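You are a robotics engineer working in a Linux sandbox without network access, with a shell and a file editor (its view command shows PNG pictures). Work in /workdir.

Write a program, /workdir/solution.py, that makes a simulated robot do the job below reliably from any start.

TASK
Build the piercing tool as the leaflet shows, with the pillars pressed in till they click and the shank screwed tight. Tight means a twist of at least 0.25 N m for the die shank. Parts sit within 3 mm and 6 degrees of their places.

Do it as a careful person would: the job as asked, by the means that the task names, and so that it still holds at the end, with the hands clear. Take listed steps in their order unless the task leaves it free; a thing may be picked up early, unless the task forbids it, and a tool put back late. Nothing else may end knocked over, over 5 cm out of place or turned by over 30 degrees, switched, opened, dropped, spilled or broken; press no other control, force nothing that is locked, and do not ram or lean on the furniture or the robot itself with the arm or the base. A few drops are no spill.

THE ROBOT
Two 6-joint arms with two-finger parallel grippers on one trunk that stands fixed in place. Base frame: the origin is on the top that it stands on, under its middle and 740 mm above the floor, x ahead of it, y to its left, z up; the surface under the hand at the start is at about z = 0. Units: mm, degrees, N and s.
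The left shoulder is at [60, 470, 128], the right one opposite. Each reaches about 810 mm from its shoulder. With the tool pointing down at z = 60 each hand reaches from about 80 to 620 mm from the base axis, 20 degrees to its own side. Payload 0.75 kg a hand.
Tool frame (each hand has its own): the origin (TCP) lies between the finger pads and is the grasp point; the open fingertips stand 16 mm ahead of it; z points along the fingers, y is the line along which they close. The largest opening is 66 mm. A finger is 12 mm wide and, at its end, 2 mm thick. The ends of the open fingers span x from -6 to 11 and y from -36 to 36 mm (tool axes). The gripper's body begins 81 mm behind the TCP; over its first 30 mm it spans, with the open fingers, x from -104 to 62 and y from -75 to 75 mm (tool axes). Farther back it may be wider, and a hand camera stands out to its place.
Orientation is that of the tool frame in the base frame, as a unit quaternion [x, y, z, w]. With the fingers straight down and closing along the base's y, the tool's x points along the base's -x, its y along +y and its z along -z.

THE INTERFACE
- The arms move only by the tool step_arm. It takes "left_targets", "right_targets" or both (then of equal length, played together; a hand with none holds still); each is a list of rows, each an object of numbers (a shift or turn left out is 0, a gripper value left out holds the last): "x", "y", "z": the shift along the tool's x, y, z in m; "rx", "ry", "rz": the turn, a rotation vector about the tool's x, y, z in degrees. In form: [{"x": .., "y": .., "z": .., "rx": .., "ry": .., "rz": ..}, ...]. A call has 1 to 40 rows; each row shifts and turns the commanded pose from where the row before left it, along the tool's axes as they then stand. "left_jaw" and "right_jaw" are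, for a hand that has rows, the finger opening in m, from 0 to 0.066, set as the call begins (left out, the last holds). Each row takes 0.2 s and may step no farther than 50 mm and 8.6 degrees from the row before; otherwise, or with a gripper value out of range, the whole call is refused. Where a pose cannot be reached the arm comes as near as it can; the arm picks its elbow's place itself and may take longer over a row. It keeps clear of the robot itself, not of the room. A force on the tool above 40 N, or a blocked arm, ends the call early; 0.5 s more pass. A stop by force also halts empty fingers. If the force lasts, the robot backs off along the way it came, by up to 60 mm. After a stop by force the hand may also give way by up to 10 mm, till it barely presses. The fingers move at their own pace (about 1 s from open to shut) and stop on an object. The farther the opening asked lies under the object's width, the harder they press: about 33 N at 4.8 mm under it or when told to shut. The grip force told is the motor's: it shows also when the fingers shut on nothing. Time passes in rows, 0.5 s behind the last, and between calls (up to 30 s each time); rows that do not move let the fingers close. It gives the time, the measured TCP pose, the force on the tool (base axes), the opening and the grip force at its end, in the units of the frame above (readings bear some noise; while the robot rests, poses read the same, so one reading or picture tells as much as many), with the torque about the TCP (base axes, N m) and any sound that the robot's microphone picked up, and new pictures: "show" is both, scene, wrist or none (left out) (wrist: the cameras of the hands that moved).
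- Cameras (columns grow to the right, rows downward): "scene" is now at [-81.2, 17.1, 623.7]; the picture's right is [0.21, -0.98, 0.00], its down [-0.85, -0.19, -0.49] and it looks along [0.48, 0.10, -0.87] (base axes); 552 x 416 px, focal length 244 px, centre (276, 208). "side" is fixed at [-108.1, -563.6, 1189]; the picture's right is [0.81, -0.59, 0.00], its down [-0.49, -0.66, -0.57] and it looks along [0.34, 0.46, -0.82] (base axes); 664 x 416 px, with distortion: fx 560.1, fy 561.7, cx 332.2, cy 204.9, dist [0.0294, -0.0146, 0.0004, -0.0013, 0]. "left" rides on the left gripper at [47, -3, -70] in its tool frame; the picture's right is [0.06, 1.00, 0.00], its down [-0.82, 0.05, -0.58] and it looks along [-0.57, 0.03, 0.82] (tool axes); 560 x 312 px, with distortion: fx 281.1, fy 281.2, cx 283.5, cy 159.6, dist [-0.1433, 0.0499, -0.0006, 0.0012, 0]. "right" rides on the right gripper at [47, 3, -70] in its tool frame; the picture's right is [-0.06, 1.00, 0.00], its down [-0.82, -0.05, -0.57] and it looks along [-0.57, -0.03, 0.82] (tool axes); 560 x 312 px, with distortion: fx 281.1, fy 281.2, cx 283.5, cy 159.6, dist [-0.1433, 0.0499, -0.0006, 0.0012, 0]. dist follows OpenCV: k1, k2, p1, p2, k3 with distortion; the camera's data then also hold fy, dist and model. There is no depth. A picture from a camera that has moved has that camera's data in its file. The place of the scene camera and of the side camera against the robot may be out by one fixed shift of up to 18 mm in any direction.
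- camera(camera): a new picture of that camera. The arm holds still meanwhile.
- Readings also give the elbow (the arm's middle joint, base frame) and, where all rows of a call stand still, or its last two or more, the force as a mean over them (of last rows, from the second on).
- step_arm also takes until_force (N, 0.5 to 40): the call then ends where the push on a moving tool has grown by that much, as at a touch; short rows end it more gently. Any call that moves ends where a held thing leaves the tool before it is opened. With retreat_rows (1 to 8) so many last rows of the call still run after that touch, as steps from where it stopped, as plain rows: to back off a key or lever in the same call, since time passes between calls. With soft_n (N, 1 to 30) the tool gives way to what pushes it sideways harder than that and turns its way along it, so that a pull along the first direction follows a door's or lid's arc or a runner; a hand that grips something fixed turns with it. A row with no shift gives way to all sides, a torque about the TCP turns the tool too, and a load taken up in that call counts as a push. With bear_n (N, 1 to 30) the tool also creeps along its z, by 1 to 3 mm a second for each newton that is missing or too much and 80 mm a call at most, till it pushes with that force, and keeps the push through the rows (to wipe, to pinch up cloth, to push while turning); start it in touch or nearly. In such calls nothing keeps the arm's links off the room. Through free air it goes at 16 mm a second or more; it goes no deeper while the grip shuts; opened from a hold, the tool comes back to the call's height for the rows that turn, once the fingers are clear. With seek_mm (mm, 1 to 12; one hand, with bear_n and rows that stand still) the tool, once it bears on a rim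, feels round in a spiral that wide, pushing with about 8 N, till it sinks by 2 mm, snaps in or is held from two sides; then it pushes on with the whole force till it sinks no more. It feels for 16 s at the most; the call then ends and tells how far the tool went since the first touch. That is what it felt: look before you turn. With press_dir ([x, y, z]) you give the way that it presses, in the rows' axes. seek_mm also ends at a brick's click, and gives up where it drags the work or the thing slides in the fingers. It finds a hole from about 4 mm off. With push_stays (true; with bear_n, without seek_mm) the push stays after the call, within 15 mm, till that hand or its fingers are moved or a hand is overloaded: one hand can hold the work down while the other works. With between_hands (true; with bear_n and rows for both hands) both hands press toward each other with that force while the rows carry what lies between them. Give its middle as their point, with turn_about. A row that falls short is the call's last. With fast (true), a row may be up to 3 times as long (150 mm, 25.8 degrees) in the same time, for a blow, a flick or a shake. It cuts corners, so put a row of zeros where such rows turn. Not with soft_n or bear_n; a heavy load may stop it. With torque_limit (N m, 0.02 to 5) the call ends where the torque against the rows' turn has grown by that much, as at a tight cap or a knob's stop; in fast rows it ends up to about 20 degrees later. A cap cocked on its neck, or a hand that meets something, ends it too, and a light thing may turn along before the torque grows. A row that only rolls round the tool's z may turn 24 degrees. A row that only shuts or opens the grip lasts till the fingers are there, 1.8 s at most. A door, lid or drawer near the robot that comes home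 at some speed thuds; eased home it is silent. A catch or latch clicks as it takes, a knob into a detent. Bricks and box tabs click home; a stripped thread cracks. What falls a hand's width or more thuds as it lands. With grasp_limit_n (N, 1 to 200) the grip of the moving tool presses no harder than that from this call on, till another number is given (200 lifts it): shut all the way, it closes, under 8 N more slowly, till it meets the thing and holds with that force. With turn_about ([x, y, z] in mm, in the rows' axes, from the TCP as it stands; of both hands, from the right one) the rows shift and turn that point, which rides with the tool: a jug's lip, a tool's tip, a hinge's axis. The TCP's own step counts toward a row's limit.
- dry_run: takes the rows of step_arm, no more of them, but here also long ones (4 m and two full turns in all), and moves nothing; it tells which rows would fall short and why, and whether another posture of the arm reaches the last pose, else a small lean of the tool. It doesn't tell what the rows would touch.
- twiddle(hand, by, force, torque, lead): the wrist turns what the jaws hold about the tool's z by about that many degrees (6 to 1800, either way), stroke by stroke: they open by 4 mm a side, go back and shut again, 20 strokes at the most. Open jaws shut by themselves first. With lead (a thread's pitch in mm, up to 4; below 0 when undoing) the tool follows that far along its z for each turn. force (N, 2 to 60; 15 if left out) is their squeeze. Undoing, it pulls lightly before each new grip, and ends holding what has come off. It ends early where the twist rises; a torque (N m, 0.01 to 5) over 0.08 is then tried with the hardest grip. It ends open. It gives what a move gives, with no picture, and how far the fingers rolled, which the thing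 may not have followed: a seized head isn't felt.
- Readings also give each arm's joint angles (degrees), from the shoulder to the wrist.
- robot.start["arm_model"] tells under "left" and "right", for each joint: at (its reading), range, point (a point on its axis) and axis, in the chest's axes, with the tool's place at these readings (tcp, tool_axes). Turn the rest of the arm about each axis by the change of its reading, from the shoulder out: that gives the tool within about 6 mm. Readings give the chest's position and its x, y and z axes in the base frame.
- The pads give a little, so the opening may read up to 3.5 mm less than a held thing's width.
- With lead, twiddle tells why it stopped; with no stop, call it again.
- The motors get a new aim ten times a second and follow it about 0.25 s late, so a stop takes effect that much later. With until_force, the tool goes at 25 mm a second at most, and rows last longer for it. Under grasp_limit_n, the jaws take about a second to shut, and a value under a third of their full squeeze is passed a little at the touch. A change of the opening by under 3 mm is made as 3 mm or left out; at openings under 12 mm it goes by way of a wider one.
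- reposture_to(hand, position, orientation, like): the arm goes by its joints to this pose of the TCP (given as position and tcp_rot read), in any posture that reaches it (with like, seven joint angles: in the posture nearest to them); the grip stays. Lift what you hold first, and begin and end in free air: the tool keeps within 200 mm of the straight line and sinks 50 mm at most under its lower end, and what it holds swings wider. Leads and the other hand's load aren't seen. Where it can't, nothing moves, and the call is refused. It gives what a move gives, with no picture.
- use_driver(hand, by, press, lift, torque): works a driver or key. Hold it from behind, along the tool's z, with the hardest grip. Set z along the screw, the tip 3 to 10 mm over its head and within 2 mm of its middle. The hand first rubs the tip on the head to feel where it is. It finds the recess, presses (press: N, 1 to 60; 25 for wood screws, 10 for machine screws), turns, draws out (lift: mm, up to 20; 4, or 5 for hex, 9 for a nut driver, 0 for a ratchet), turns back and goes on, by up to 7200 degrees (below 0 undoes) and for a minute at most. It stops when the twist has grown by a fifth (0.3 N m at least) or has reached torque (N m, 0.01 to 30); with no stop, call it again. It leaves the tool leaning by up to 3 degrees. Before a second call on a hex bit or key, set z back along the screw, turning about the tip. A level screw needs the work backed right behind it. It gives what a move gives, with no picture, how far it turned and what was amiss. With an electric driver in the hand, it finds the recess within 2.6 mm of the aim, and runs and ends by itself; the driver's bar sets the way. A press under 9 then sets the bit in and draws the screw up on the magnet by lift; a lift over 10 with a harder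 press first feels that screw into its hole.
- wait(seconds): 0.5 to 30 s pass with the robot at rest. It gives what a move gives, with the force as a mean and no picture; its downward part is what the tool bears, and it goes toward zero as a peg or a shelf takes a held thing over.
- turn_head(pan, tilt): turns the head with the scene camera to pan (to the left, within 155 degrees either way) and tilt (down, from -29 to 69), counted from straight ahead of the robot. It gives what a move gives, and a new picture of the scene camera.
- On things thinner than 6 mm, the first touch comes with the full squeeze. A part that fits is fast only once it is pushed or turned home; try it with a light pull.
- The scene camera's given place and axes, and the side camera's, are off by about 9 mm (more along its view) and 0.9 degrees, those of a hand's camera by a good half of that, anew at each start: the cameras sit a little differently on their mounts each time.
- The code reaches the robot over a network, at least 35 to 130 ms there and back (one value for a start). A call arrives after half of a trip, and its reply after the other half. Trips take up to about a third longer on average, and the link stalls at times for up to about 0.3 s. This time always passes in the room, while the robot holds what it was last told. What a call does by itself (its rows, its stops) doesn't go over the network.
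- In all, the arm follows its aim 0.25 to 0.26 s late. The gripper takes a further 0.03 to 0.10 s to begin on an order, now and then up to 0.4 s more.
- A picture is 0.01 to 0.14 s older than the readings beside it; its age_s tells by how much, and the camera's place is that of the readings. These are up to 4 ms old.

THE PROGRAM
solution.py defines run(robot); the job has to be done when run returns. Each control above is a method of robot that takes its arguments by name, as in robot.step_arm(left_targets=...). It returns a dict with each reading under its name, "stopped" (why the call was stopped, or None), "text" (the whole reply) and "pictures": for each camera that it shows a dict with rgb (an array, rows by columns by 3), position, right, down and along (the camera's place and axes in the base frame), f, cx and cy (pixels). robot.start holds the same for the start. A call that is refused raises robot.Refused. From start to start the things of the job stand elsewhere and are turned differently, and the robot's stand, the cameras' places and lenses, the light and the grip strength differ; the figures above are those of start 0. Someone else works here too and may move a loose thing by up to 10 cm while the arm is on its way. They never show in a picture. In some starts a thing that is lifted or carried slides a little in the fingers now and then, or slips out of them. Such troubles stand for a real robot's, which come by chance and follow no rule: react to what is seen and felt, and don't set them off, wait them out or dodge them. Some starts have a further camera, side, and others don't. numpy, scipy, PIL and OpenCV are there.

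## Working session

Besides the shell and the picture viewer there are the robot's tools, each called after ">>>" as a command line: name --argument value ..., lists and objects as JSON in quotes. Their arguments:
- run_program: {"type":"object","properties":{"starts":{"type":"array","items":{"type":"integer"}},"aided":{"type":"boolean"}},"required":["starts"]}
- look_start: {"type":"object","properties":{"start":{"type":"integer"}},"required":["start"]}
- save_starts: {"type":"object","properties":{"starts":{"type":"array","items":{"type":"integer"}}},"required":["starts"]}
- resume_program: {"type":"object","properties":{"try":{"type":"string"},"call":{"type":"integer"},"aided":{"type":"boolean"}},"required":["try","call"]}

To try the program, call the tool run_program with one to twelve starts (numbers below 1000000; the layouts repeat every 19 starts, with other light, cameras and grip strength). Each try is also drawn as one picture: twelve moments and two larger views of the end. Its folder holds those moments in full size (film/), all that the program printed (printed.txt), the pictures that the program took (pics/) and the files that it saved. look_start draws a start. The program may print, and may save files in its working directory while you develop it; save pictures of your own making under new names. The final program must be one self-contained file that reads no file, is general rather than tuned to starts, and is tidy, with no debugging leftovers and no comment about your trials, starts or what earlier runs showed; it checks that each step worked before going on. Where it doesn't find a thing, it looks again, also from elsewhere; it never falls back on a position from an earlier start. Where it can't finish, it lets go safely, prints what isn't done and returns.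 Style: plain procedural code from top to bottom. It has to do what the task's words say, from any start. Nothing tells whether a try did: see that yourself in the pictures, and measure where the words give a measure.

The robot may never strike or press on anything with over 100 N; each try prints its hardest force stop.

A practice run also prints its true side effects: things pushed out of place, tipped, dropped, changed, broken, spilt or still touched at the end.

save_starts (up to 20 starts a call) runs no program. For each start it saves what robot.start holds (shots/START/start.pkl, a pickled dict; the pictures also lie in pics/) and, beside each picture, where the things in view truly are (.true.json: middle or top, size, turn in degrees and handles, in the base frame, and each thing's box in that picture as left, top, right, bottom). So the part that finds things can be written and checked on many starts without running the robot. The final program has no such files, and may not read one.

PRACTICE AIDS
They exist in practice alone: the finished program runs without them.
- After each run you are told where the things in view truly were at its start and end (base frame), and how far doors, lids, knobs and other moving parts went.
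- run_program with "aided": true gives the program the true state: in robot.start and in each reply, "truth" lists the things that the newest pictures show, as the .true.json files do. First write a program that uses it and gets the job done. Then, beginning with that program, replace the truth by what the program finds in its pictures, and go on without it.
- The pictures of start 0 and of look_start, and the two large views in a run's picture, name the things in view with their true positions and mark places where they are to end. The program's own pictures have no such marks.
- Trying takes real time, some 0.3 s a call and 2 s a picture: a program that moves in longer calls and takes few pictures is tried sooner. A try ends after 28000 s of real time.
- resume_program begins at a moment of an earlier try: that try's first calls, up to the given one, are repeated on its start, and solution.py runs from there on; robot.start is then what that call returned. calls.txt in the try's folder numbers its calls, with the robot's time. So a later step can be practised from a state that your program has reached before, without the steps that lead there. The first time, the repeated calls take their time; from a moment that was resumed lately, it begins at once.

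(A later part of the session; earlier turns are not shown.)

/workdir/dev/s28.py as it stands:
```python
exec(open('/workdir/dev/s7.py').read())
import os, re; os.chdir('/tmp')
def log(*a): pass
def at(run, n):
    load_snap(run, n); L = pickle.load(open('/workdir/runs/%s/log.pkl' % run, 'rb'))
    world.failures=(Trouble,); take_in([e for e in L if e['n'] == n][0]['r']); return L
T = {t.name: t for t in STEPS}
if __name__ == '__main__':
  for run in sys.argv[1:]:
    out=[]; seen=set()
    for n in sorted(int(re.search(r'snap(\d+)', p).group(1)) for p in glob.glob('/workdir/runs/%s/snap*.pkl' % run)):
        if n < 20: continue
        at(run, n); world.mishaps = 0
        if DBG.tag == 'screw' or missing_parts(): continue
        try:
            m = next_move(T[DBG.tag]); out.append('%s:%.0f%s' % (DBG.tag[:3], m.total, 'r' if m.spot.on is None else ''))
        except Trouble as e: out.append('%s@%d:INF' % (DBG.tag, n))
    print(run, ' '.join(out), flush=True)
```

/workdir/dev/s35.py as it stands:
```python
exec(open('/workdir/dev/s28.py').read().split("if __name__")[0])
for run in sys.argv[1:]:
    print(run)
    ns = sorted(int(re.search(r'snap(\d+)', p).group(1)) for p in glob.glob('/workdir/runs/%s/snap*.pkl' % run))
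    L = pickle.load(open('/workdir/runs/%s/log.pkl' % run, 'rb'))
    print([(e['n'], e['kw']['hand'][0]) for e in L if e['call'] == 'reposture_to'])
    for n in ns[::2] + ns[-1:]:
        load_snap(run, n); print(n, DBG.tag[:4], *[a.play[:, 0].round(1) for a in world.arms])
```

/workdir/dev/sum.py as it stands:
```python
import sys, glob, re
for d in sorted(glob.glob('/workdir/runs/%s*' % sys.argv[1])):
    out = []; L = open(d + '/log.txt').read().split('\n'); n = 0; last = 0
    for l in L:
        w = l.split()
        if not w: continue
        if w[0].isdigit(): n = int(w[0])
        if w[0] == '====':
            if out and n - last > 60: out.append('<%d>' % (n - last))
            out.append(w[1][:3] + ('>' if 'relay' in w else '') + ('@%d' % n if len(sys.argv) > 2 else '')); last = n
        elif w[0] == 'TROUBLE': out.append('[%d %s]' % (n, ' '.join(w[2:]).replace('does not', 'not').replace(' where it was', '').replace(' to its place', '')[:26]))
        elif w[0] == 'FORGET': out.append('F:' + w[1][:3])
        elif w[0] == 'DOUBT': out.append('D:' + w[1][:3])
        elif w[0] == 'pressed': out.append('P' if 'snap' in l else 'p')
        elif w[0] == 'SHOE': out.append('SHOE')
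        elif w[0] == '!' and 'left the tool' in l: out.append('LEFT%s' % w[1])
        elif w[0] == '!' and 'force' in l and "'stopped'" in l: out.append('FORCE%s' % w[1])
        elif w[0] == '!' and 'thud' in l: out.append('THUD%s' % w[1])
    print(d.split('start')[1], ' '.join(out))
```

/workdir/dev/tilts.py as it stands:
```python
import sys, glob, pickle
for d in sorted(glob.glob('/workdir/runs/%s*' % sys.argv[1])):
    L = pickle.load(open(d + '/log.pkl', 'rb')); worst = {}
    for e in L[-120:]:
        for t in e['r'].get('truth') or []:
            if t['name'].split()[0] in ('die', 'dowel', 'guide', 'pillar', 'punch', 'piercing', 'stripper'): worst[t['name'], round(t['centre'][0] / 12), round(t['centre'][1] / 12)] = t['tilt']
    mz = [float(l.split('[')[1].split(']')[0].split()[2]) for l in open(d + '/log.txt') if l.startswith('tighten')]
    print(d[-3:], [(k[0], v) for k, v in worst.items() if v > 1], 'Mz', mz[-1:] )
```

>>> run_program --starts '[171,172,173,174,175,176,177,178,179,180,181,182]' --aided true

```text
start 171: the program ran to its end; ended at 1921 s after 855 calls; force stops 0; side effects: none; picture: runs/032_start171/film.png
truly, at the start (base frame, mm): die shoe middle [358.0, 71.0, 12.0], turned -94.0 degrees; die block middle [142.0, 210.0, 8.0], turned -36.0 degrees; stripper bridge middle [462.0, 282.0, 9.0], turned -111.0 degrees; punch plate middle [204.0, -118.0, 17.0], turned 91.0 degrees; dowel pin middle [354.0, -63.0, 31.0], turned -93.0 degrees; die button middle [375.0, 265.0, 11.0], turned -149.0 degrees; die spring middle [250.0, 112.0, 20.0], turned -110.0 degrees; pillar bush middle [469.0, -263.0, 12.0], turned 47.0 degrees; piercing punch middle [259.0, -99.0, 19.0], turned 97.0 degrees; dowel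 pin middle [352.0, -109.0, 31.0], turned -93.0 degrees; die button middle [402.0, -205.0, 11.0], turned -166.0 degrees; die spring middle [238.0, 202.0, 20.0], turned 84.0 degrees; pillar bush middle [483.0, 6.0, 12.0], turned 105.0 degrees; piercing punch middle [499.0, 104.0, 19.0], turned -38.0 degrees; die shank middle [228.0, 466.0, 21.0], turned -21.0 degrees; guide pillar middle [402.0, -65.0, 56.0], turned -93.0 degrees
truly, at the end (base frame, mm): die shoe middle [358.0, 71.0, 12.0], turned -95.0 degrees; die block middle [357.0, 72.0, 32.0], turned -95.0 degrees; stripper bridge middle [357.0, 71.0, 49.0], turned -95.0 degrees; punch plate middle [358.0, 71.0, 86.0], turned 84.0 degrees; dowel pin middle [348.0, 104.0, 35.0], turned -97.0 degrees; die button middle [356.0, 57.0, 35.0], turned -153.0 degrees; die spring middle [363.0, 134.0, 44.0], turned -130.0 degrees; piercing punch middle [359.0, 86.0, 70.0], turned 73.0 degrees; dowel pin middle [367.0, 38.0, 35.0], turned -36.0 degrees; die button middle [358.0, 87.0, 35.0], turned -140.0 degrees; die spring middle [352.0, 8.0, 44.0], turned 63.0 degrees; pillar bush middle [363.0, 135.0, 76.0], turned 99.0 degrees; die shank middle [358.0, 71.0, 110.0], turned -92.0 degrees; guide pillar middle [363.0, 135.0, 54.0], turned -65.0 degrees; guide pillar middle [352.0, 7.0, 54.0], turned -105.0 degrees; lamination pack middle [394.0, -375.0, 46.0], turned -90.0 degrees

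start 172: the program ran to its end; ended at 1794 s after 772 calls; force stops 0; side effects: none; picture: runs/032_start172/film.png
truly, at the start (base frame, mm): die shoe middle [346.0, 1.0, 12.0], turned -88.0 degrees; die block middle [161.0, 123.0, 8.0], turned -164.0 degrees; stripper bridge middle [225.0, 262.0, 9.0], turned -165.0 degrees; punch plate middle [166.0, -123.0, 17.0], turned 11.0 degrees; dowel pin middle [423.0, -127.0, 31.0], turned -90.0 degrees; die button middle [517.0, 290.0, 11.0], turned -136.0 degrees; die spring middle [353.0, 234.0, 20.0], turned 152.0 degrees; pillar bush middle [492.0, -2.0, 12.0], turned 127.0 degrees; piercing punch middle [278.0, -115.0, 19.0], turned 3.0 degrees; dowel pin middle [423.0, -173.0, 31.0], turned -90.0 degrees; die button middle [322.0, 187.0, 11.0], turned -76.0 degrees; die spring middle [444.0, 284.0, 20.0], turned -63.0 degrees; pillar bush middle [339.0, -286.0, 12.0], turned 162.0 degrees; piercing punch middle [317.0, -199.0, 19.0], turned -150.0 degrees; die shank middle [263.0, 413.0, 21.0], turned -102.0 degrees; guide pillar middle [471.0, -127.0, 56.0], turned -90.0 degrees
truly, at the end (base frame, mm): die shoe middle [346.0, 1.0, 12.0], turned -88.0 degrees; die block middle [345.0, 2.0, 32.0], turned -88.0 degrees; stripper bridge middle [346.0, 2.0, 49.0], turned 91.0 degrees; punch plate middle [346.0, 1.0, 86.0], turned 91.0 degrees; dowel pin middle [359.0, -30.0, 35.0], turned -54.0 degrees; die button middle [346.0, -14.0, 35.0], turned 137.0 degrees; die spring middle [344.0, 65.0, 44.0], turned 123.0 degrees; pillar bush middle [344.0, 65.0, 76.0], turned 142.0 degrees; piercing punch middle [346.0, 17.0, 70.0], turned -10.0 degrees; dowel pin middle [333.0,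 33.0, 35.0], turned -31.0 degrees; die button middle [345.0, 17.0, 35.0], turned -85.0 degrees; die spring middle [349.0, -63.0, 44.0], turned -124.0 degrees; pillar bush middle [348.0, -63.0, 76.0], turned 179.0 degrees; piercing punch middle [346.0, -13.0, 70.0], turned -117.0 degrees; die shank middle [346.0, 1.0, 110.0], turned -89.0 degrees; guide pillar middle [348.0, -63.0, 54.0], turned -73.0 degrees

start 173: the program ran to its end; ended at 1961 s after 881 calls; force stops 0; side effects: none; picture: runs/032_start173/film.png
truly, at the start (base frame, mm): die shoe middle [352.0, 25.0, 12.0], turned -88.0 degrees; die block middle [490.0, 417.0, 8.0], turned -34.0 degrees; stripper bridge middle [449.0, 169.0, 9.0], turned 179.0 degrees; punch plate middle [282.0, 228.0, 17.0], turned -91.0 degrees; dowel pin middle [449.0, -132.0, 31.0], turned -89.0 degrees; die button middle [430.0, 5.0, 11.0], turned 126.0 degrees; die spring middle [239.0, 15.0, 20.0], turned -92.0 degrees; pillar bush middle [444.0, 67.0, 12.0], turned -59.0 degrees; piercing punch middle [438.0, -251.0, 19.0], turned 36.0 degrees; dowel pin middle [450.0, -178.0, 31.0], turned -89.0 degrees; die button middle [493.0, -11.0, 11.0], turned -33.0 degrees; die spring middle [389.0, 344.0, 20.0], turned 3.0 degrees; pillar bush middle [169.0, -13.0, 12.0], turned 168.0 degrees; piercing punch middle [344.0, -215.0, 19.0], turned 69.0 degrees; die shank middle [360.0, 229.0, 21.0], turned 107.0 degrees; guide pillar middle [497.0, -131.0, 56.0], turned -89.0 degrees
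truly, at the end (base frame, mm): die shoe middle [352.0, 25.0, 12.0], turned -88.0 degrees; die block middle [351.0, 25.0, 32.0], turned -88.0 degrees; stripper bridge middle [352.0, 25.0, 49.0], turned 92.0 degrees; punch plate middle [352.0, 25.0, 86.0], turned -89.0 degrees; dowel pin middle [338.0, 56.0, 35.0], turned -53.0 degrees; die button middle [352.0, 10.0, 35.0], turned 140.0 degrees; die spring middle [354.0, -39.0, 44.0], turned -76.0 degrees; pillar bush middle [350.0, 89.0, 76.0], turned -74.0 degrees; piercing punch middle [351.0, 10.0, 70.0], turned 82.0 degrees; dowel pin middle [365.0, -7.0, 35.0], turned -11.0 degrees; die button middle [351.0, 39.0, 35.0], turned 45.0 degrees; die spring middle [350.0, 88.0, 44.0], turned -64.0 degrees; pillar bush middle [353.0, -39.0, 76.0], turned 136.0 degrees; piercing punch middle [352.0, 40.0, 70.0], turned 79.0 degrees; die shank middle [352.0, 25.0, 110.0], turned 84.0 degrees; guide pillar middle [350.0, 89.0, 54.0], turned -23.0 degrees

start 174: the program ran to its end; ended at 1805 s after 778 calls; force stops 0; side effects: none; picture: runs/032_start174/film.png
truly, at the start (base frame, mm): die shoe middle [330.0, 207.0, 12.0], turned -98.0 degrees; die block middle [502.0, 522.0, 8.0], turned -68.0 degrees; stripper bridge middle [210.0, 371.0, 9.0], turned 177.0 degrees; punch plate middle [92.0, 159.0, 17.0], turned 139.0 degrees; dowel pin middle [395.0, 70.0, 31.0], turned -91.0 degrees; die button middle [388.0, -27.0, 11.0], turned 58.0 degrees; die spring middle [306.0, 422.0, 20.0], turned 160.0 degrees; pillar bush middle [469.0, 171.0, 12.0], turned 89.0 degrees; piercing punch middle [320.0, -31.0, 19.0], turned 158.0 degrees; dowel pin middle [395.0, 24.0, 31.0], turned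 -91.0 degrees; die button middle [491.0, 306.0, 11.0], turned 103.0 degrees; die spring middle [381.0, 520.0, 20.0], turned 169.0 degrees; pillar bush middle [131.0, 291.0, 12.0], turned 172.0 degrees; piercing punch middle [506.0, 263.0, 19.0], turned 58.0 degrees; die shank middle [435.0, 384.0, 21.0], turned 86.0 degrees; guide pillar middle [443.0, 70.0, 56.0], turned -91.0 degrees
truly, at the end (base frame, mm): die shoe middle [330.0, 207.0, 12.0], turned -98.0 degrees; die block middle [330.0, 207.0, 32.0], turned -97.0 degrees; stripper bridge middle [331.0, 208.0, 49.0], turned 82.0 degrees; punch plate middle [330.0, 207.0, 86.0], turned 82.0 degrees; dowel pin middle [323.0, 241.0, 35.0], turned -154.0 degrees; die button middle [328.0, 192.0, 35.0], turned 53.0 degrees; die spring middle [340.0, 270.0, 44.0], turned 77.0 degrees; pillar bush middle [321.0, 143.0, 76.0], turned 66.0 degrees; piercing punch middle [333.0, 222.0, 70.0], turned 116.0 degrees; dowel pin middle [338.0, 174.0, 35.0], turned -155.0 degrees; die button middle [332.0, 222.0, 35.0], turned 127.0 degrees; die spring middle [320.0, 143.0, 44.0], turned 85.0 degrees; pillar bush middle [339.0, 270.0, 76.0], turned -150.0 degrees; piercing punch middle [328.0, 192.0, 70.0], turned 47.0 degrees; die shank middle [330.0, 207.0, 110.0], turned 33.0 degrees; guide pillar middle [339.0, 270.0, 54.0], turned -128.0 degrees

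start 175: the program ran to its end; ended at 1905 s after 795 calls; force stops 0; side effects: none; picture: runs/032_start175/film.png
truly, at the start (base frame, mm): die shoe middle [359.0, 74.0, 12.0], turned -92.0 degrees; die block middle [215.0, 290.0, 8.0], turned -34.0 degrees; stripper bridge middle [398.0, 355.0, 9.0], turned -43.0 degrees; punch plate middle [152.0, 24.0, 17.0], turned 161.0 degrees; dowel pin middle [385.0, -84.0, 31.0], turned -98.0 degrees; die button middle [151.0, 103.0, 11.0], turned -36.0 degrees; die spring middle [417.0, 225.0, 20.0], turned -20.0 degrees; pillar bush middle [487.0, -4.0, 12.0], turned -126.0 degrees; piercing punch middle [354.0, 282.0, 19.0], turned -83.0 degrees; dowel pin middle [379.0, -130.0, 31.0], turned -98.0 degrees; die button middle [438.0, 67.0, 11.0], turned 71.0 degrees; die spring middle [485.0, 62.0, 20.0], turned 160.0 degrees; pillar bush middle [270.0, -218.0, 12.0], turned -71.0 degrees; piercing punch middle [195.0, -78.0, 19.0], turned 178.0 degrees; die shank middle [373.0, 450.0, 21.0], turned 163.0 degrees; guide pillar middle [432.0, -90.0, 56.0], turned -98.0 degrees
truly, at the end (base frame, mm): die shoe middle [359.0, 74.0, 12.0], turned -92.0 degrees; die block middle [359.0, 75.0, 32.0], turned -93.0 degrees; stripper bridge middle [359.0, 74.0, 49.0], turned -92.0 degrees; punch plate middle [359.0, 75.0, 86.0], turned 87.0 degrees; dowel pin middle [348.0, 107.0, 35.0], turned -93.0 degrees; die button middle [358.0, 60.0, 35.0], turned -31.0 degrees; die spring middle [362.0, 138.0, 44.0], turned -70.0 degrees; pillar bush middle [362.0, 138.0, 76.0], turned -122.0 degrees; piercing punch middle [358.0, 60.0, 70.0], turned -149.0 degrees; dowel pin middle [370.0, 42.0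, 35.0], turned -52.0 degrees; die button middle [360.0, 90.0, 35.0], turned 27.0 degrees; die spring middle [357.0, 11.0, 44.0], turned 126.0 degrees; pillar bush middle [356.0, 10.0, 76.0], turned -57.0 degrees; piercing punch middle [360.0, 90.0, 70.0], turned 162.0 degrees; die shank middle [359.0, 75.0, 110.0], turned 99.0 degrees; guide pillar middle [362.0, 138.0, 54.0], turned -78.0 degrees

start 176: the program ran to its end; ended at 2168 s after 971 calls; force stops 1, the hardest at 40 N; side effects: none; picture: runs/032_start176/film.png
truly, at the start (base frame, mm): die shoe middle [356.0, 1.0, 12.0], turned -92.0 degrees; die block middle [278.0, 179.0, 8.0], turned -143.0 degrees; stripper bridge middle [475.0, 195.0, 9.0], turned -108.0 degrees; punch plate middle [179.0, -75.0, 17.0], turned 25.0 degrees; dowel pin middle [396.0, -165.0, 31.0], turned -96.0 degrees; die button middle [461.0, -31.0, 11.0], turned -6.0 degrees; die spring middle [159.0, 312.0, 20.0], turned -113.0 degrees; pillar bush middle [331.0, -275.0, 12.0], turned 115.0 degrees; piercing punch middle [174.0, 44.0, 19.0], turned 166.0 degrees; dowel pin middle [392.0, -210.0, 31.0], turned -96.0 degrees; die button middle [454.0, 73.0, 11.0], turned -3.0 degrees; die spring middle [244.0, 271.0, 20.0], turned -110.0 degrees; pillar bush middle [519.0, -238.0, 12.0], turned 167.0 degrees; piercing punch middle [409.0, -280.0, 19.0], turned -122.0 degrees; die shank middle [409.0, 292.0, 21.0], turned -106.0 degrees; guide pillar middle [444.0, -169.0, 56.0], turned -96.0 degrees
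truly, at the end (base frame, mm): die shoe middle [356.0, 1.0, 12.0], turned -92.0 degrees; die block middle [355.0, 0.0, 32.0], turned -92.0 degrees; stripper bridge middle [356.0, 1.0, 49.0], turned 87.0 degrees; punch plate middle [355.0, 1.0, 86.0], turned 88.0 degrees; dowel pin middle [366.0, -32.0, 35.0], turned -59.0 degrees; die spring middle [354.0, -63.0, 44.0], turned -119.0 degrees; pillar bush middle [353.0, -63.0, 76.0], turned 152.0 degrees; piercing punch middle [356.0, 16.0, 70.0], turned 146.0 degrees; dowel pin middle [345.0, 33.0, 35.0], turned -36.0 degrees; die spring middle [359.0, 65.0, 44.0], turned -146.0 degrees; pillar bush middle [359.0, 65.0, 76.0], turned -168.0 degrees; die shank middle [355.0, 1.0, 110.0], turned -142.0 degrees; guide pillar middle [353.0, -63.0, 54.0], turned -77.0 degrees; guide pillar middle [358.0, 65.0, 54.0], turned -85.0 degrees; lamination pack middle [394.0, -425.0, 46.0], turned -90.0 degrees; brass nut middle [333.0, -400.0, 8.0], turned -90.0 degrees

start 177: the program ran to its end; ended at 1978 s after 841 calls; force stops 0; side effects: none; picture: runs/032_start177/film.png
truly, at the start (base frame, mm): die shoe middle [198.0, 207.0, 12.0], turned -26.0 degrees; die block middle [438.0, 435.0, 8.0], turned -119.0 degrees; stripper bridge middle [367.0, 257.0, 9.0], turned 86.0 degrees; punch plate middle [120.0, -102.0, 17.0], turned 110.0 degrees; dowel pin middle [345.0, -145.0, 31.0], turned -77.0 degrees; die button middle [419.0, 95.0, 11.0], turned 38.0 degrees; die spring middle [355.0, 139.0, 20.0], turned -73.0 degrees; pillar bush middle [200.0, -275.0, 12.0], turned 40.0 degrees; piercing punch middle [454.0, -32.0, 19.0], turned -119.0 degrees; dowel pin middle [355.0,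 -190.0, 31.0], turned -77.0 degrees; die button middle [377.0, 345.0, 11.0], turned 127.0 degrees; die spring middle [245.0, 348.0, 20.0], turned 171.0 degrees; pillar bush middle [387.0, -23.0, 12.0], turned -109.0 degrees; piercing punch middle [292.0, 1.0, 19.0], turned 80.0 degrees; die shank middle [357.0, 49.0, 21.0], turned -53.0 degrees; guide pillar middle [392.0, -134.0, 56.0], turned -77.0 degrees
truly, at the end (base frame, mm): die shoe middle [198.0, 206.0, 12.0], turned -26.0 degrees; die block middle [198.0, 207.0, 32.0], turned 153.0 degrees; stripper bridge middle [198.0, 207.0, 49.0], turned 154.0 degrees; punch plate middle [198.0, 206.0, 86.0], turned 153.0 degrees; dowel pin middle [232.0, 203.0, 35.0], turned -59.0 degrees; die button middle [211.0, 200.0, 35.0], turned 57.0 degrees; die spring middle [256.0, 178.0, 44.0], turned -57.0 degrees; pillar bush middle [141.0, 235.0, 76.0], turned 46.0 degrees; piercing punch middle [185.0, 213.0, 70.0], turned -98.0 degrees; dowel pin middle [164.0, 210.0, 35.0], turned -59.0 degrees; die button middle [184.0, 213.0, 35.0], turned 119.0 degrees; die spring middle [141.0, 234.0, 44.0], turned 160.0 degrees; pillar bush middle [255.0, 178.0, 76.0], turned -103.0 degrees; piercing punch middle [211.0, 199.0, 70.0], turned 99.0 degrees; die shank middle [198.0, 206.0, 110.0], turned -55.0 degrees; guide pillar middle [140.0, 234.0, 54.0], turned -10.0 degrees

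start 178: the program ran to its end; ended at 1970 s after 890 calls; force stops 0; side effects: none; picture: runs/032_start178/film.png
truly, at the start (base frame, mm): die shoe middle [381.0, 56.0, 12.0], turned -78.0 degrees; die block middle [345.0, 390.0, 8.0], turned 86.0 degrees; stripper bridge middle [161.0, 140.0, 9.0], turned -154.0 degrees; punch plate middle [153.0, 20.0, 17.0], turned 30.0 degrees; dowel pin middle [427.0, -146.0, 31.0], turned -92.0 degrees; die button middle [218.0, -175.0, 11.0], turned -83.0 degrees; die spring middle [416.0, 223.0, 20.0], turned -110.0 degrees; pillar bush middle [295.0, -233.0, 12.0], turned -164.0 degrees; piercing punch middle [356.0, -78.0, 19.0], turned 165.0 degrees; dowel pin middle [426.0, -192.0, 31.0], turned -92.0 degrees; die button middle [473.0, -262.0, 11.0], turned 80.0 degrees; die spring middle [474.0, 417.0, 20.0], turned 39.0 degrees; pillar bush middle [272.0, -121.0, 12.0], turned -22.0 degrees; piercing punch middle [403.0, -329.0, 19.0], turned -28.0 degrees; die shank middle [188.0, 341.0, 21.0], turned -147.0 degrees; guide pillar middle [475.0, -147.0, 56.0], turned -92.0 degrees
truly, at the end (base frame, mm): die shoe middle [381.0, 56.0, 12.0], turned -78.0 degrees; die block middle [380.0, 56.0, 32.0], turned 103.0 degrees; stripper bridge middle [381.0, 57.0, 49.0], turned -77.0 degrees; punch plate middle [381.0, 57.0, 86.0], turned 101.0 degrees; dowel pin middle [399.0, 27.0, 35.0], turned -111.0 degrees; die button middle [383.0, 42.0, 35.0], turned -23.0 degrees; die spring middle [368.0, 118.0, 44.0], turned -151.0 degrees; pillar bush middle [394.0, -6.0, 76.0], turned -166.0 degrees; piercing punch middle [378.0, 72.0, 70.0], turned 158.0 degrees; dowel pin middle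 [362.0, 85.0, 35.0], turned -44.0 degrees; die spring middle [395.0, -7.0, 44.0], turned -10.0 degrees; pillar bush middle [368.0, 119.0, 76.0], turned -10.0 degrees; piercing punch middle [384.0, 42.0, 70.0], turned 46.0 degrees; die shank middle [381.0, 57.0, 110.0], turned -168.0 degrees; guide pillar middle [367.0, 119.0, 54.0], turned -78.0 degrees; guide pillar middle [394.0, -6.0, 54.0], turned -63.0 degrees

start 179: the program ran to its end; ended at 1759 s after 754 calls; force stops 0; side effects: none; picture: runs/032_start179/film.png
truly, at the start (base frame, mm): die shoe middle [349.0, 107.0, 12.0], turned -83.0 degrees; die block middle [323.0, 345.0, 8.0], turned -8.0 degrees; stripper bridge middle [159.0, 305.0, 9.0], turned -133.0 degrees; punch plate middle [239.0, -55.0, 17.0], turned 11.0 degrees; dowel pin middle [425.0, -56.0, 31.0], turned -88.0 degrees; die button middle [391.0, 492.0, 11.0], turned -150.0 degrees; die spring middle [413.0, 357.0, 20.0], turned -76.0 degrees; pillar bush middle [453.0, 162.0, 12.0], turned -79.0 degrees; piercing punch middle [512.0, 96.0, 19.0], turned -99.0 degrees; dowel pin middle [427.0, -102.0, 31.0], turned -88.0 degrees; die button middle [176.0, 199.0, 11.0], turned 122.0 degrees; die spring middle [264.0, 443.0, 20.0], turned -115.0 degrees; pillar bush middle [302.0, -196.0, 12.0], turned -123.0 degrees; piercing punch middle [391.0, -164.0, 19.0], turned -47.0 degrees; die shank middle [443.0, 285.0, 21.0], turned -91.0 degrees; guide pillar middle [473.0, -55.0, 56.0], turned -88.0 degrees
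truly, at the end (base frame, mm): die shoe middle [349.0, 107.0, 12.0], turned -83.0 degrees; die block middle [348.0, 107.0, 32.0], turned -83.0 degrees; stripper bridge middle [349.0, 107.0, 49.0], turned -82.0 degrees; punch plate middle [348.0, 108.0, 86.0], turned -83.0 degrees; dowel pin middle [333.0, 137.0, 35.0], turned -50.0 degrees; die button middle [346.0, 123.0, 35.0], turned 141.0 degrees; die spring middle [340.0, 171.0, 44.0], turned -145.0 degrees; pillar bush middle [341.0, 171.0, 76.0], turned -86.0 degrees; piercing punch middle [347.0, 122.0, 70.0], turned -119.0 degrees; dowel pin middle [365.0, 77.0, 35.0], turned -53.0 degrees; die button middle [350.0, 93.0, 35.0], turned 127.0 degrees; die spring middle [357.0, 43.0, 44.0], turned -175.0 degrees; pillar bush middle [356.0, 44.0, 76.0], turned -119.0 degrees; piercing punch middle [350.0, 92.0, 70.0], turned -12.0 degrees; die shank middle [348.0, 108.0, 110.0], turned -148.0 degrees; guide pillar middle [341.0, 171.0, 54.0], turned -68.0 degrees

start 180: the program ran to its end; ended at 2097 s after 960 calls; force stops 0; side effects: none; picture: runs/032_start180/film.png
truly, at the start (base frame, mm): die shoe middle [404.0, -15.0, 12.0], turned -176.0 degrees; die block middle [197.0, 392.0, 8.0], turned 37.0 degrees; stripper bridge middle [360.0, 162.0, 9.0], turned 17.0 degrees; punch plate middle [190.0, 139.0, 17.0], turned -128.0 degrees; dowel pin middle [434.0, -106.0, 31.0], turned -91.0 degrees; die button middle [341.0, -231.0, 11.0], turned 64.0 degrees; die spring middle [355.0, 396.0, 20.0], turned -169.0 degrees; pillar bush middle [369.0, 73.0, 12.0], turned -177.0 degrees; piercing punch middle [479.0, 94.0, 19.0], turned -40.0 degrees; dowel pin middle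 [433.0, -152.0, 31.0], turned -91.0 degrees; die button middle [239.0, -206.0, 11.0], turned 59.0 degrees; die spring middle [317.0, 338.0, 20.0], turned 11.0 degrees; pillar bush middle [460.0, -243.0, 12.0], turned -106.0 degrees; piercing punch middle [169.0, 13.0, 19.0], turned -137.0 degrees; die shank middle [175.0, 285.0, 21.0], turned 99.0 degrees; guide pillar middle [482.0, -107.0, 56.0], turned -91.0 degrees
truly, at the end (base frame, mm): die shoe middle [403.0, -15.0, 12.0], turned -176.0 degrees; die block middle [404.0, -15.0, 32.0], turned -176.0 degrees; stripper bridge middle [403.0, -15.0, 49.0], turned 3.0 degrees; punch plate middle [403.0, -15.0, 86.0], turned -177.0 degrees; dowel pin middle [434.0, -1.0, 35.0], turned -53.0 degrees; die button middle [418.0, -14.0, 35.0], turned 51.0 degrees; die spring middle [339.0, -19.0, 44.0], turned -148.0 degrees; pillar bush middle [467.0, -12.0, 76.0], turned -176.0 degrees; piercing punch middle [388.0, -16.0, 70.0], turned -21.0 degrees; dowel pin middle [372.0, -29.0, 35.0], turned -32.0 degrees; die spring middle [467.0, -11.0, 44.0], turned -105.0 degrees; pillar bush middle [339.0, -19.0, 76.0], turned -86.0 degrees; piercing punch middle [418.0, -15.0, 70.0], turned 151.0 degrees; die shank middle [403.0, -15.0, 110.0], turned -123.0 degrees; guide pillar middle [340.0, -19.0, 54.0], turned -146.0 degrees; guide pillar middle [467.0, -11.0, 54.0], turned -86.0 degrees

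start 181: the program ran to its end; ended at 1850 s after 783 calls; force stops 0; side effects: none; picture: runs/032_start181/film.png
truly, at the start (base frame, mm): die shoe middle [387.0, 62.0, 12.0], turned 64.0 degrees; die block middle [121.0, 8.0, 8.0], turned 99.0 degrees; stripper bridge middle [303.0, 219.0, 9.0], turned -166.0 degrees; punch plate middle [263.0, 80.0, 17.0], turned -90.0 degrees; dowel pin middle [422.0, -123.0, 31.0], turned -97.0 degrees; die button middle [221.0, 297.0, 11.0], turned 51.0 degrees; die spring middle [321.0, 411.0, 20.0], turned -25.0 degrees; pillar bush middle [560.0, -216.0, 12.0], turned -90.0 degrees; piercing punch middle [428.0, -69.0, 19.0], turned 96.0 degrees; dowel pin middle [417.0, -168.0, 31.0], turned -97.0 degrees; die button middle [193.0, -39.0, 11.0], turned 39.0 degrees; die spring middle [363.0, 309.0, 20.0], turned -145.0 degrees; pillar bush middle [279.0, -74.0, 12.0], turned -4.0 degrees; piercing punch middle [496.0, 69.0, 19.0], turned 100.0 degrees; die shank middle [176.0, 154.0, 21.0], turned 57.0 degrees; guide pillar middle [470.0, -128.0, 56.0], turned -97.0 degrees
truly, at the end (base frame, mm): die shoe middle [387.0, 62.0, 12.0], turned 64.0 degrees; die block middle [387.0, 63.0, 32.0], turned 64.0 degrees; stripper bridge middle [387.0, 62.0, 49.0], turned 64.0 degrees; punch plate middle [388.0, 63.0, 86.0], turned -117.0 degrees; dowel pin middle [390.0, 96.0, 35.0], turned 7.0 degrees; die button middle [380.0, 49.0, 35.0], turned 1.0 degrees; die spring middle [415.0, 119.0, 44.0], turned -112.0 degrees; pillar bush middle [359.0, 5.0, 76.0], turned -56.0 degrees; piercing punch middle [380.0, 49.0, 70.0], turned 100.0 degrees; dowel pin middle [384.0, 28.0, 35.0],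 turned -82.0 degrees; die button middle [394.0, 76.0, 35.0], turned 24.0 degrees; die spring middle [359.0, 5.0, 44.0], turned 144.0 degrees; pillar bush middle [416.0, 120.0, 76.0], turned 22.0 degrees; piercing punch middle [395.0, 76.0, 70.0], turned 52.0 degrees; die shank middle [388.0, 63.0, 110.0], turned 42.0 degrees; guide pillar middle [415.0, 120.0, 54.0], turned -116.0 degrees

start 182: the program ran to its end; ended at 2274 s after 1000 calls; force stops 0; side effects: none; picture: runs/032_start182/film.png
truly, at the start (base frame, mm): die shoe middle [335.0, 125.0, 12.0], turned -83.0 degrees; die block middle [326.0, 518.0, 8.0], turned -16.0 degrees; stripper bridge middle [381.0, 375.0, 9.0], turned -10.0 degrees; punch plate middle [138.0, 115.0, 17.0], turned -16.0 degrees; dowel pin middle [367.0, -39.0, 31.0], turned -96.0 degrees; die button middle [321.0, 440.0, 11.0], turned -63.0 degrees; die spring middle [122.0, 281.0, 20.0], turned -111.0 degrees; pillar bush middle [374.0, -204.0, 12.0], turned 170.0 degrees; piercing punch middle [419.0, 216.0, 19.0], turned -53.0 degrees; dowel pin middle [362.0, -85.0, 31.0], turned -96.0 degrees; die button middle [79.0, -36.0, 11.0], turned -22.0 degrees; die spring middle [220.0, 265.0, 20.0], turned 50.0 degrees; pillar bush middle [191.0, -187.0, 12.0], turned 151.0 degrees; piercing punch middle [168.0, -32.0, 19.0], turned -66.0 degrees; die shank middle [369.0, 283.0, 21.0], turned -145.0 degrees; guide pillar middle [414.0, -44.0, 56.0], turned -96.0 degrees
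truly, at the end (base frame, mm): die shoe middle [335.0, 125.0, 12.0], turned -83.0 degrees; die block middle [335.0, 126.0, 32.0], turned -82.0 degrees; stripper bridge middle [335.0, 126.0, 49.0], turned -83.0 degrees; punch plate middle [334.0, 126.0, 86.0], turned -84.0 degrees; dowel pin middle [319.0, 156.0, 35.0], turned -101.0 degrees; die button middle [337.0, 111.0, 35.0], turned -85.0 degrees; die spring middle [343.0, 61.0, 44.0], turned -105.0 degrees; pillar bush middle [342.0, 62.0, 76.0], turned -158.0 degrees; piercing punch middle [336.0, 111.0, 70.0], turned 73.0 degrees; dowel pin middle [351.0, 95.0, 35.0], turned -116.0 degrees; die button middle [333.0, 140.0, 35.0], turned -7.0 degrees; die spring middle [327.0, 189.0, 44.0], turned 27.0 degrees; pillar bush middle [328.0, 189.0, 76.0], turned -171.0 degrees; piercing punch middle [333.0, 141.0, 70.0], turned -71.0 degrees; die shank middle [334.0, 126.0, 110.0], turned 158.0 degrees; guide pillar middle [327.0, 189.0, 54.0], turned -122.0 degrees
```

```bash
cd /workdir; python dev/sum.py 032 x | cut -c1-420; python dev/tilts.py 032 | cut -c1-200; cat runs/032_start*/printed.txt | head; python dev/s35.py 032_start180 | tail -8; grep -n "force" runs/032_start176/log.txt | cut -c1-250
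```

```text
171 dow@37 dow@70 blo@104 but@133 but>@164 but@182 bri@212 pil@239 P pil@283 P spr@332 spr@370 bus@409 bus@438 pla>@468 pla@490 p p p p <99> pun@589 <73> pun@662 sha@693
172 dow@37 dow@70 blo@105 but@135 p but@193 bri@222 pil@253 P pil@302 P spr@347 spr@387 LEFT399 F:spr [400 spring is not] spr@414 bus@448 bus@480 pla@512 p pun@566 pun@601 sha@636
173 dow@37 dow@73 blo@107 but@138 but@181 bri@214 pil@244 F:pil [282 pillar is not] sta@298 pil@317 P pil@363 P spr@409 spr@447 bus@484 bus@513 pla@544 p <66> pun@610 pun>@646 pun@664 sha@697
174 dow@37 dow@74 blo@105 but@135 but@172 <72> bri@244 pil@271 P pil@317 P spr@361 spr@399 bus@436 bus@466 pla@506 LEFT517 F:pla [518 plate is not] dra@530 pla@545 p pun@600 pun@635 sha@665
175 dow@37 dow@72 blo@106 but@135 D:pla F:pla but@195 bri@238 pil@265 P pil>@310 pil@333 P spr@375 spr@413 bus@451 bus@480 LEFT492 F:bus [493 bush is not] bus@509 dra@544 pla@556 LEFT566 F:pla [567 plate is not] pla@583 pun@614 pun@642 sha@673
176 dow@37 dow@68 blo@103 but@137 but@165 bri@196 pil@227 P pil@272 P spr@316 spr>@352 spr@374 bus@413 bus@445 pla@477 p p p [603 plate not sit] <128> pla@605 p FORCE714 p p <135> pun@740 <62> pun@802 sha@839
177 dow>@37 dow@62 dow>@91 dow@110 blo@148 [151 block not show] D:blo F:blo blo@176 but@206 but@233 p bri@286 pil>@313 pil@336 P pil>@380 pil@399 P spr@441 spr@480 bus@514 bus>@553 bus@571 pla@603 p pun@659 pun@691 sha@722
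178 dow@37 dow@73 blo@112 but>@140 but@159 but>@202 but@223 bri@255 [257 bridge not show] D:bri F:bri bri@282 pil@310 P pil>@360 pil@387 P spr@432 spr@465 bus@500 bus@532 pla@564 p <65> pun@629 pun@660 <89> sha@749
179 dow@37 dow@70 blo@118 but@148 but@184 bri@217 pil@243 P pil>@293 pil@316 P spr@360 spr@395 bus@430 bus@461 D:rac pla@500 p pun@557 pun@588 sha@620
180 dow@37 dow@73 dra@107 blo>@120 blo@143 but@177 but@209 bri@243 pil@276 P pil@319 P spr@371 spr>@408 spr@429 bus@466 bus@505 pla>@541 pla@559 p p p p p p <162> pun@721 pun@754 sha@788
181 dow@45 dow>@88 dow@108 blo@146 but@176 but@207 bri@241 pil@273 P pil>@319 pil@340 P spr@385 spr@424 bus@460 bus@498 LEFT510 F:bus [511 bush is not] bus@524 pla@557 pun@589 pun@624 sha@657
182 dow@37 dow@72 blo@101 but@132 p but>@190 but@209 p <67> bri@276 [280 bridge not show] D:bri F:bri bri@305 pil@336 P pil@385 P spr@432 spr@464 bus@500 bus>@536 bus@553 pla@587 p p p [722 plate not sit] <137> pla@724 p p <78> pun@802 pun@836 sha@870
171 [] Mz [0.45]
172 [] Mz [0.44]
173 [] Mz [0.42]
174 [] Mz [0.44]
175 [] Mz [0.46]
176 [] Mz [0.44]
177 [] Mz [0.42]
178 [] Mz [0.43]
179 [] Mz [0.43]
180 [] Mz [0.5]
181 [('die button', 2)] Mz [0.42]
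182 [] Mz [0.42]
276 pill [-0.  -0.3  0.   0.  -0.1  0. ] [-0.1  0.1 -0.4  0.1  0.1 -0.1]
371 spri [ 0.1 -0.2 -0.  -0.1 -0.1  0.1] [ 0.1  0.1 -0.3 -0.1 -0.1  0. ]
429 spri [-0.  -0.2 -0.1  0.1 -0.1 -0. ] [-0.  -0.  -0.1 -0.  -0.1  0. ]
505 bush [-0.  -0.  -0.1  0.1 -0.1  0.1] [-0.  -0.1 -0.   0.  -0.2 -0. ]
559 plat [-0.  -0.3 -0.2 -0.   0.1 -0. ] [-0.   0.  -0.1  0.1 -0.   0. ]
754 punc [-0.  -0.3  0.2 -0.  -0.2 -0. ] [ 0.1  0.1 -0.2 -0.1  0.   0.1]
818 scre [ 0.1 -0.6  0.1 -0.1 -0.2 -0. ] [-0.1  0.1 -0.   0.  -0.1 -0.1]
818 scre [ 0.1 -0.6  0.1 -0.1 -0.2 -0. ] [-0.1  0.1 -0.   0.  -0.1 -0.1]
787:! 714 step_arm {'stopped': 'stopped in row 6 (right hand): the force on the tool passed its limit at 40 N (the readings are from after the stop); the commanded pose is now the measured one'}
```

```bash
cd /workdir; ls; wc -l src/*.py; cat dev/build.sh; cat dev/lg.sh; ls runs 2>/dev/null | tail -5
```

```text
__pycache__
dev
pics
runs
shots
solution.py
src
src_026
src_028
src_029
src_030
src_031
src_032
src_bak1
src_bak2
src_bak3
src_bak4
start0
v
   401 src/a_base.py
   355 src/b_see.py
   211 src/c_move.py
   301 src/d_find.py
   246 src/d_plan.py
   447 src/e_hands.py
   293 src/f_job.py
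    17 src/t1.py
    20 src/t2.py
    15 src/t3.py
     2 src/t4.py
    34 src/t5.py
    23 src/t6.py
    43 src/t7.py
   107 src/z_dbg.py
  2515 total
#!/bin/bash
# usage: build.sh files...   (names in src without .py)
cd /workdir/src; for f in "$@"; do cat $f.py; done > /workdir/solution.py; python -m py_compile /workdir/solution.py
#!/bin/bash
# lg.sh RUN from to [width] [grep -v pattern]
python - "$@" <<'PY'
import sys, re
run, a, b = sys.argv[1], int(sys.argv[2]), int(sys.argv[3]); W = int(sys.argv[4]) if len(sys.argv) > 4 else 170; skip = sys.argv[5] if len(sys.argv) > 5 else None
n = 0
for l in open('/workdir/runs/%s/log.txt' % run):
    w = l.split()
    if w[0].isdigit(): n = int(w[0])
    elif w[0] in ('!', 'SNAP'): n = int(w[1])
    if a <= n <= b and not (skip and re.search(skip, l)): print(re.sub(r'(\d)\.(?=[ \]])', r'\1', l.rstrip())[:W])
PY
032_start179
032_start180
032_start181
032_start182
sol020.py
```

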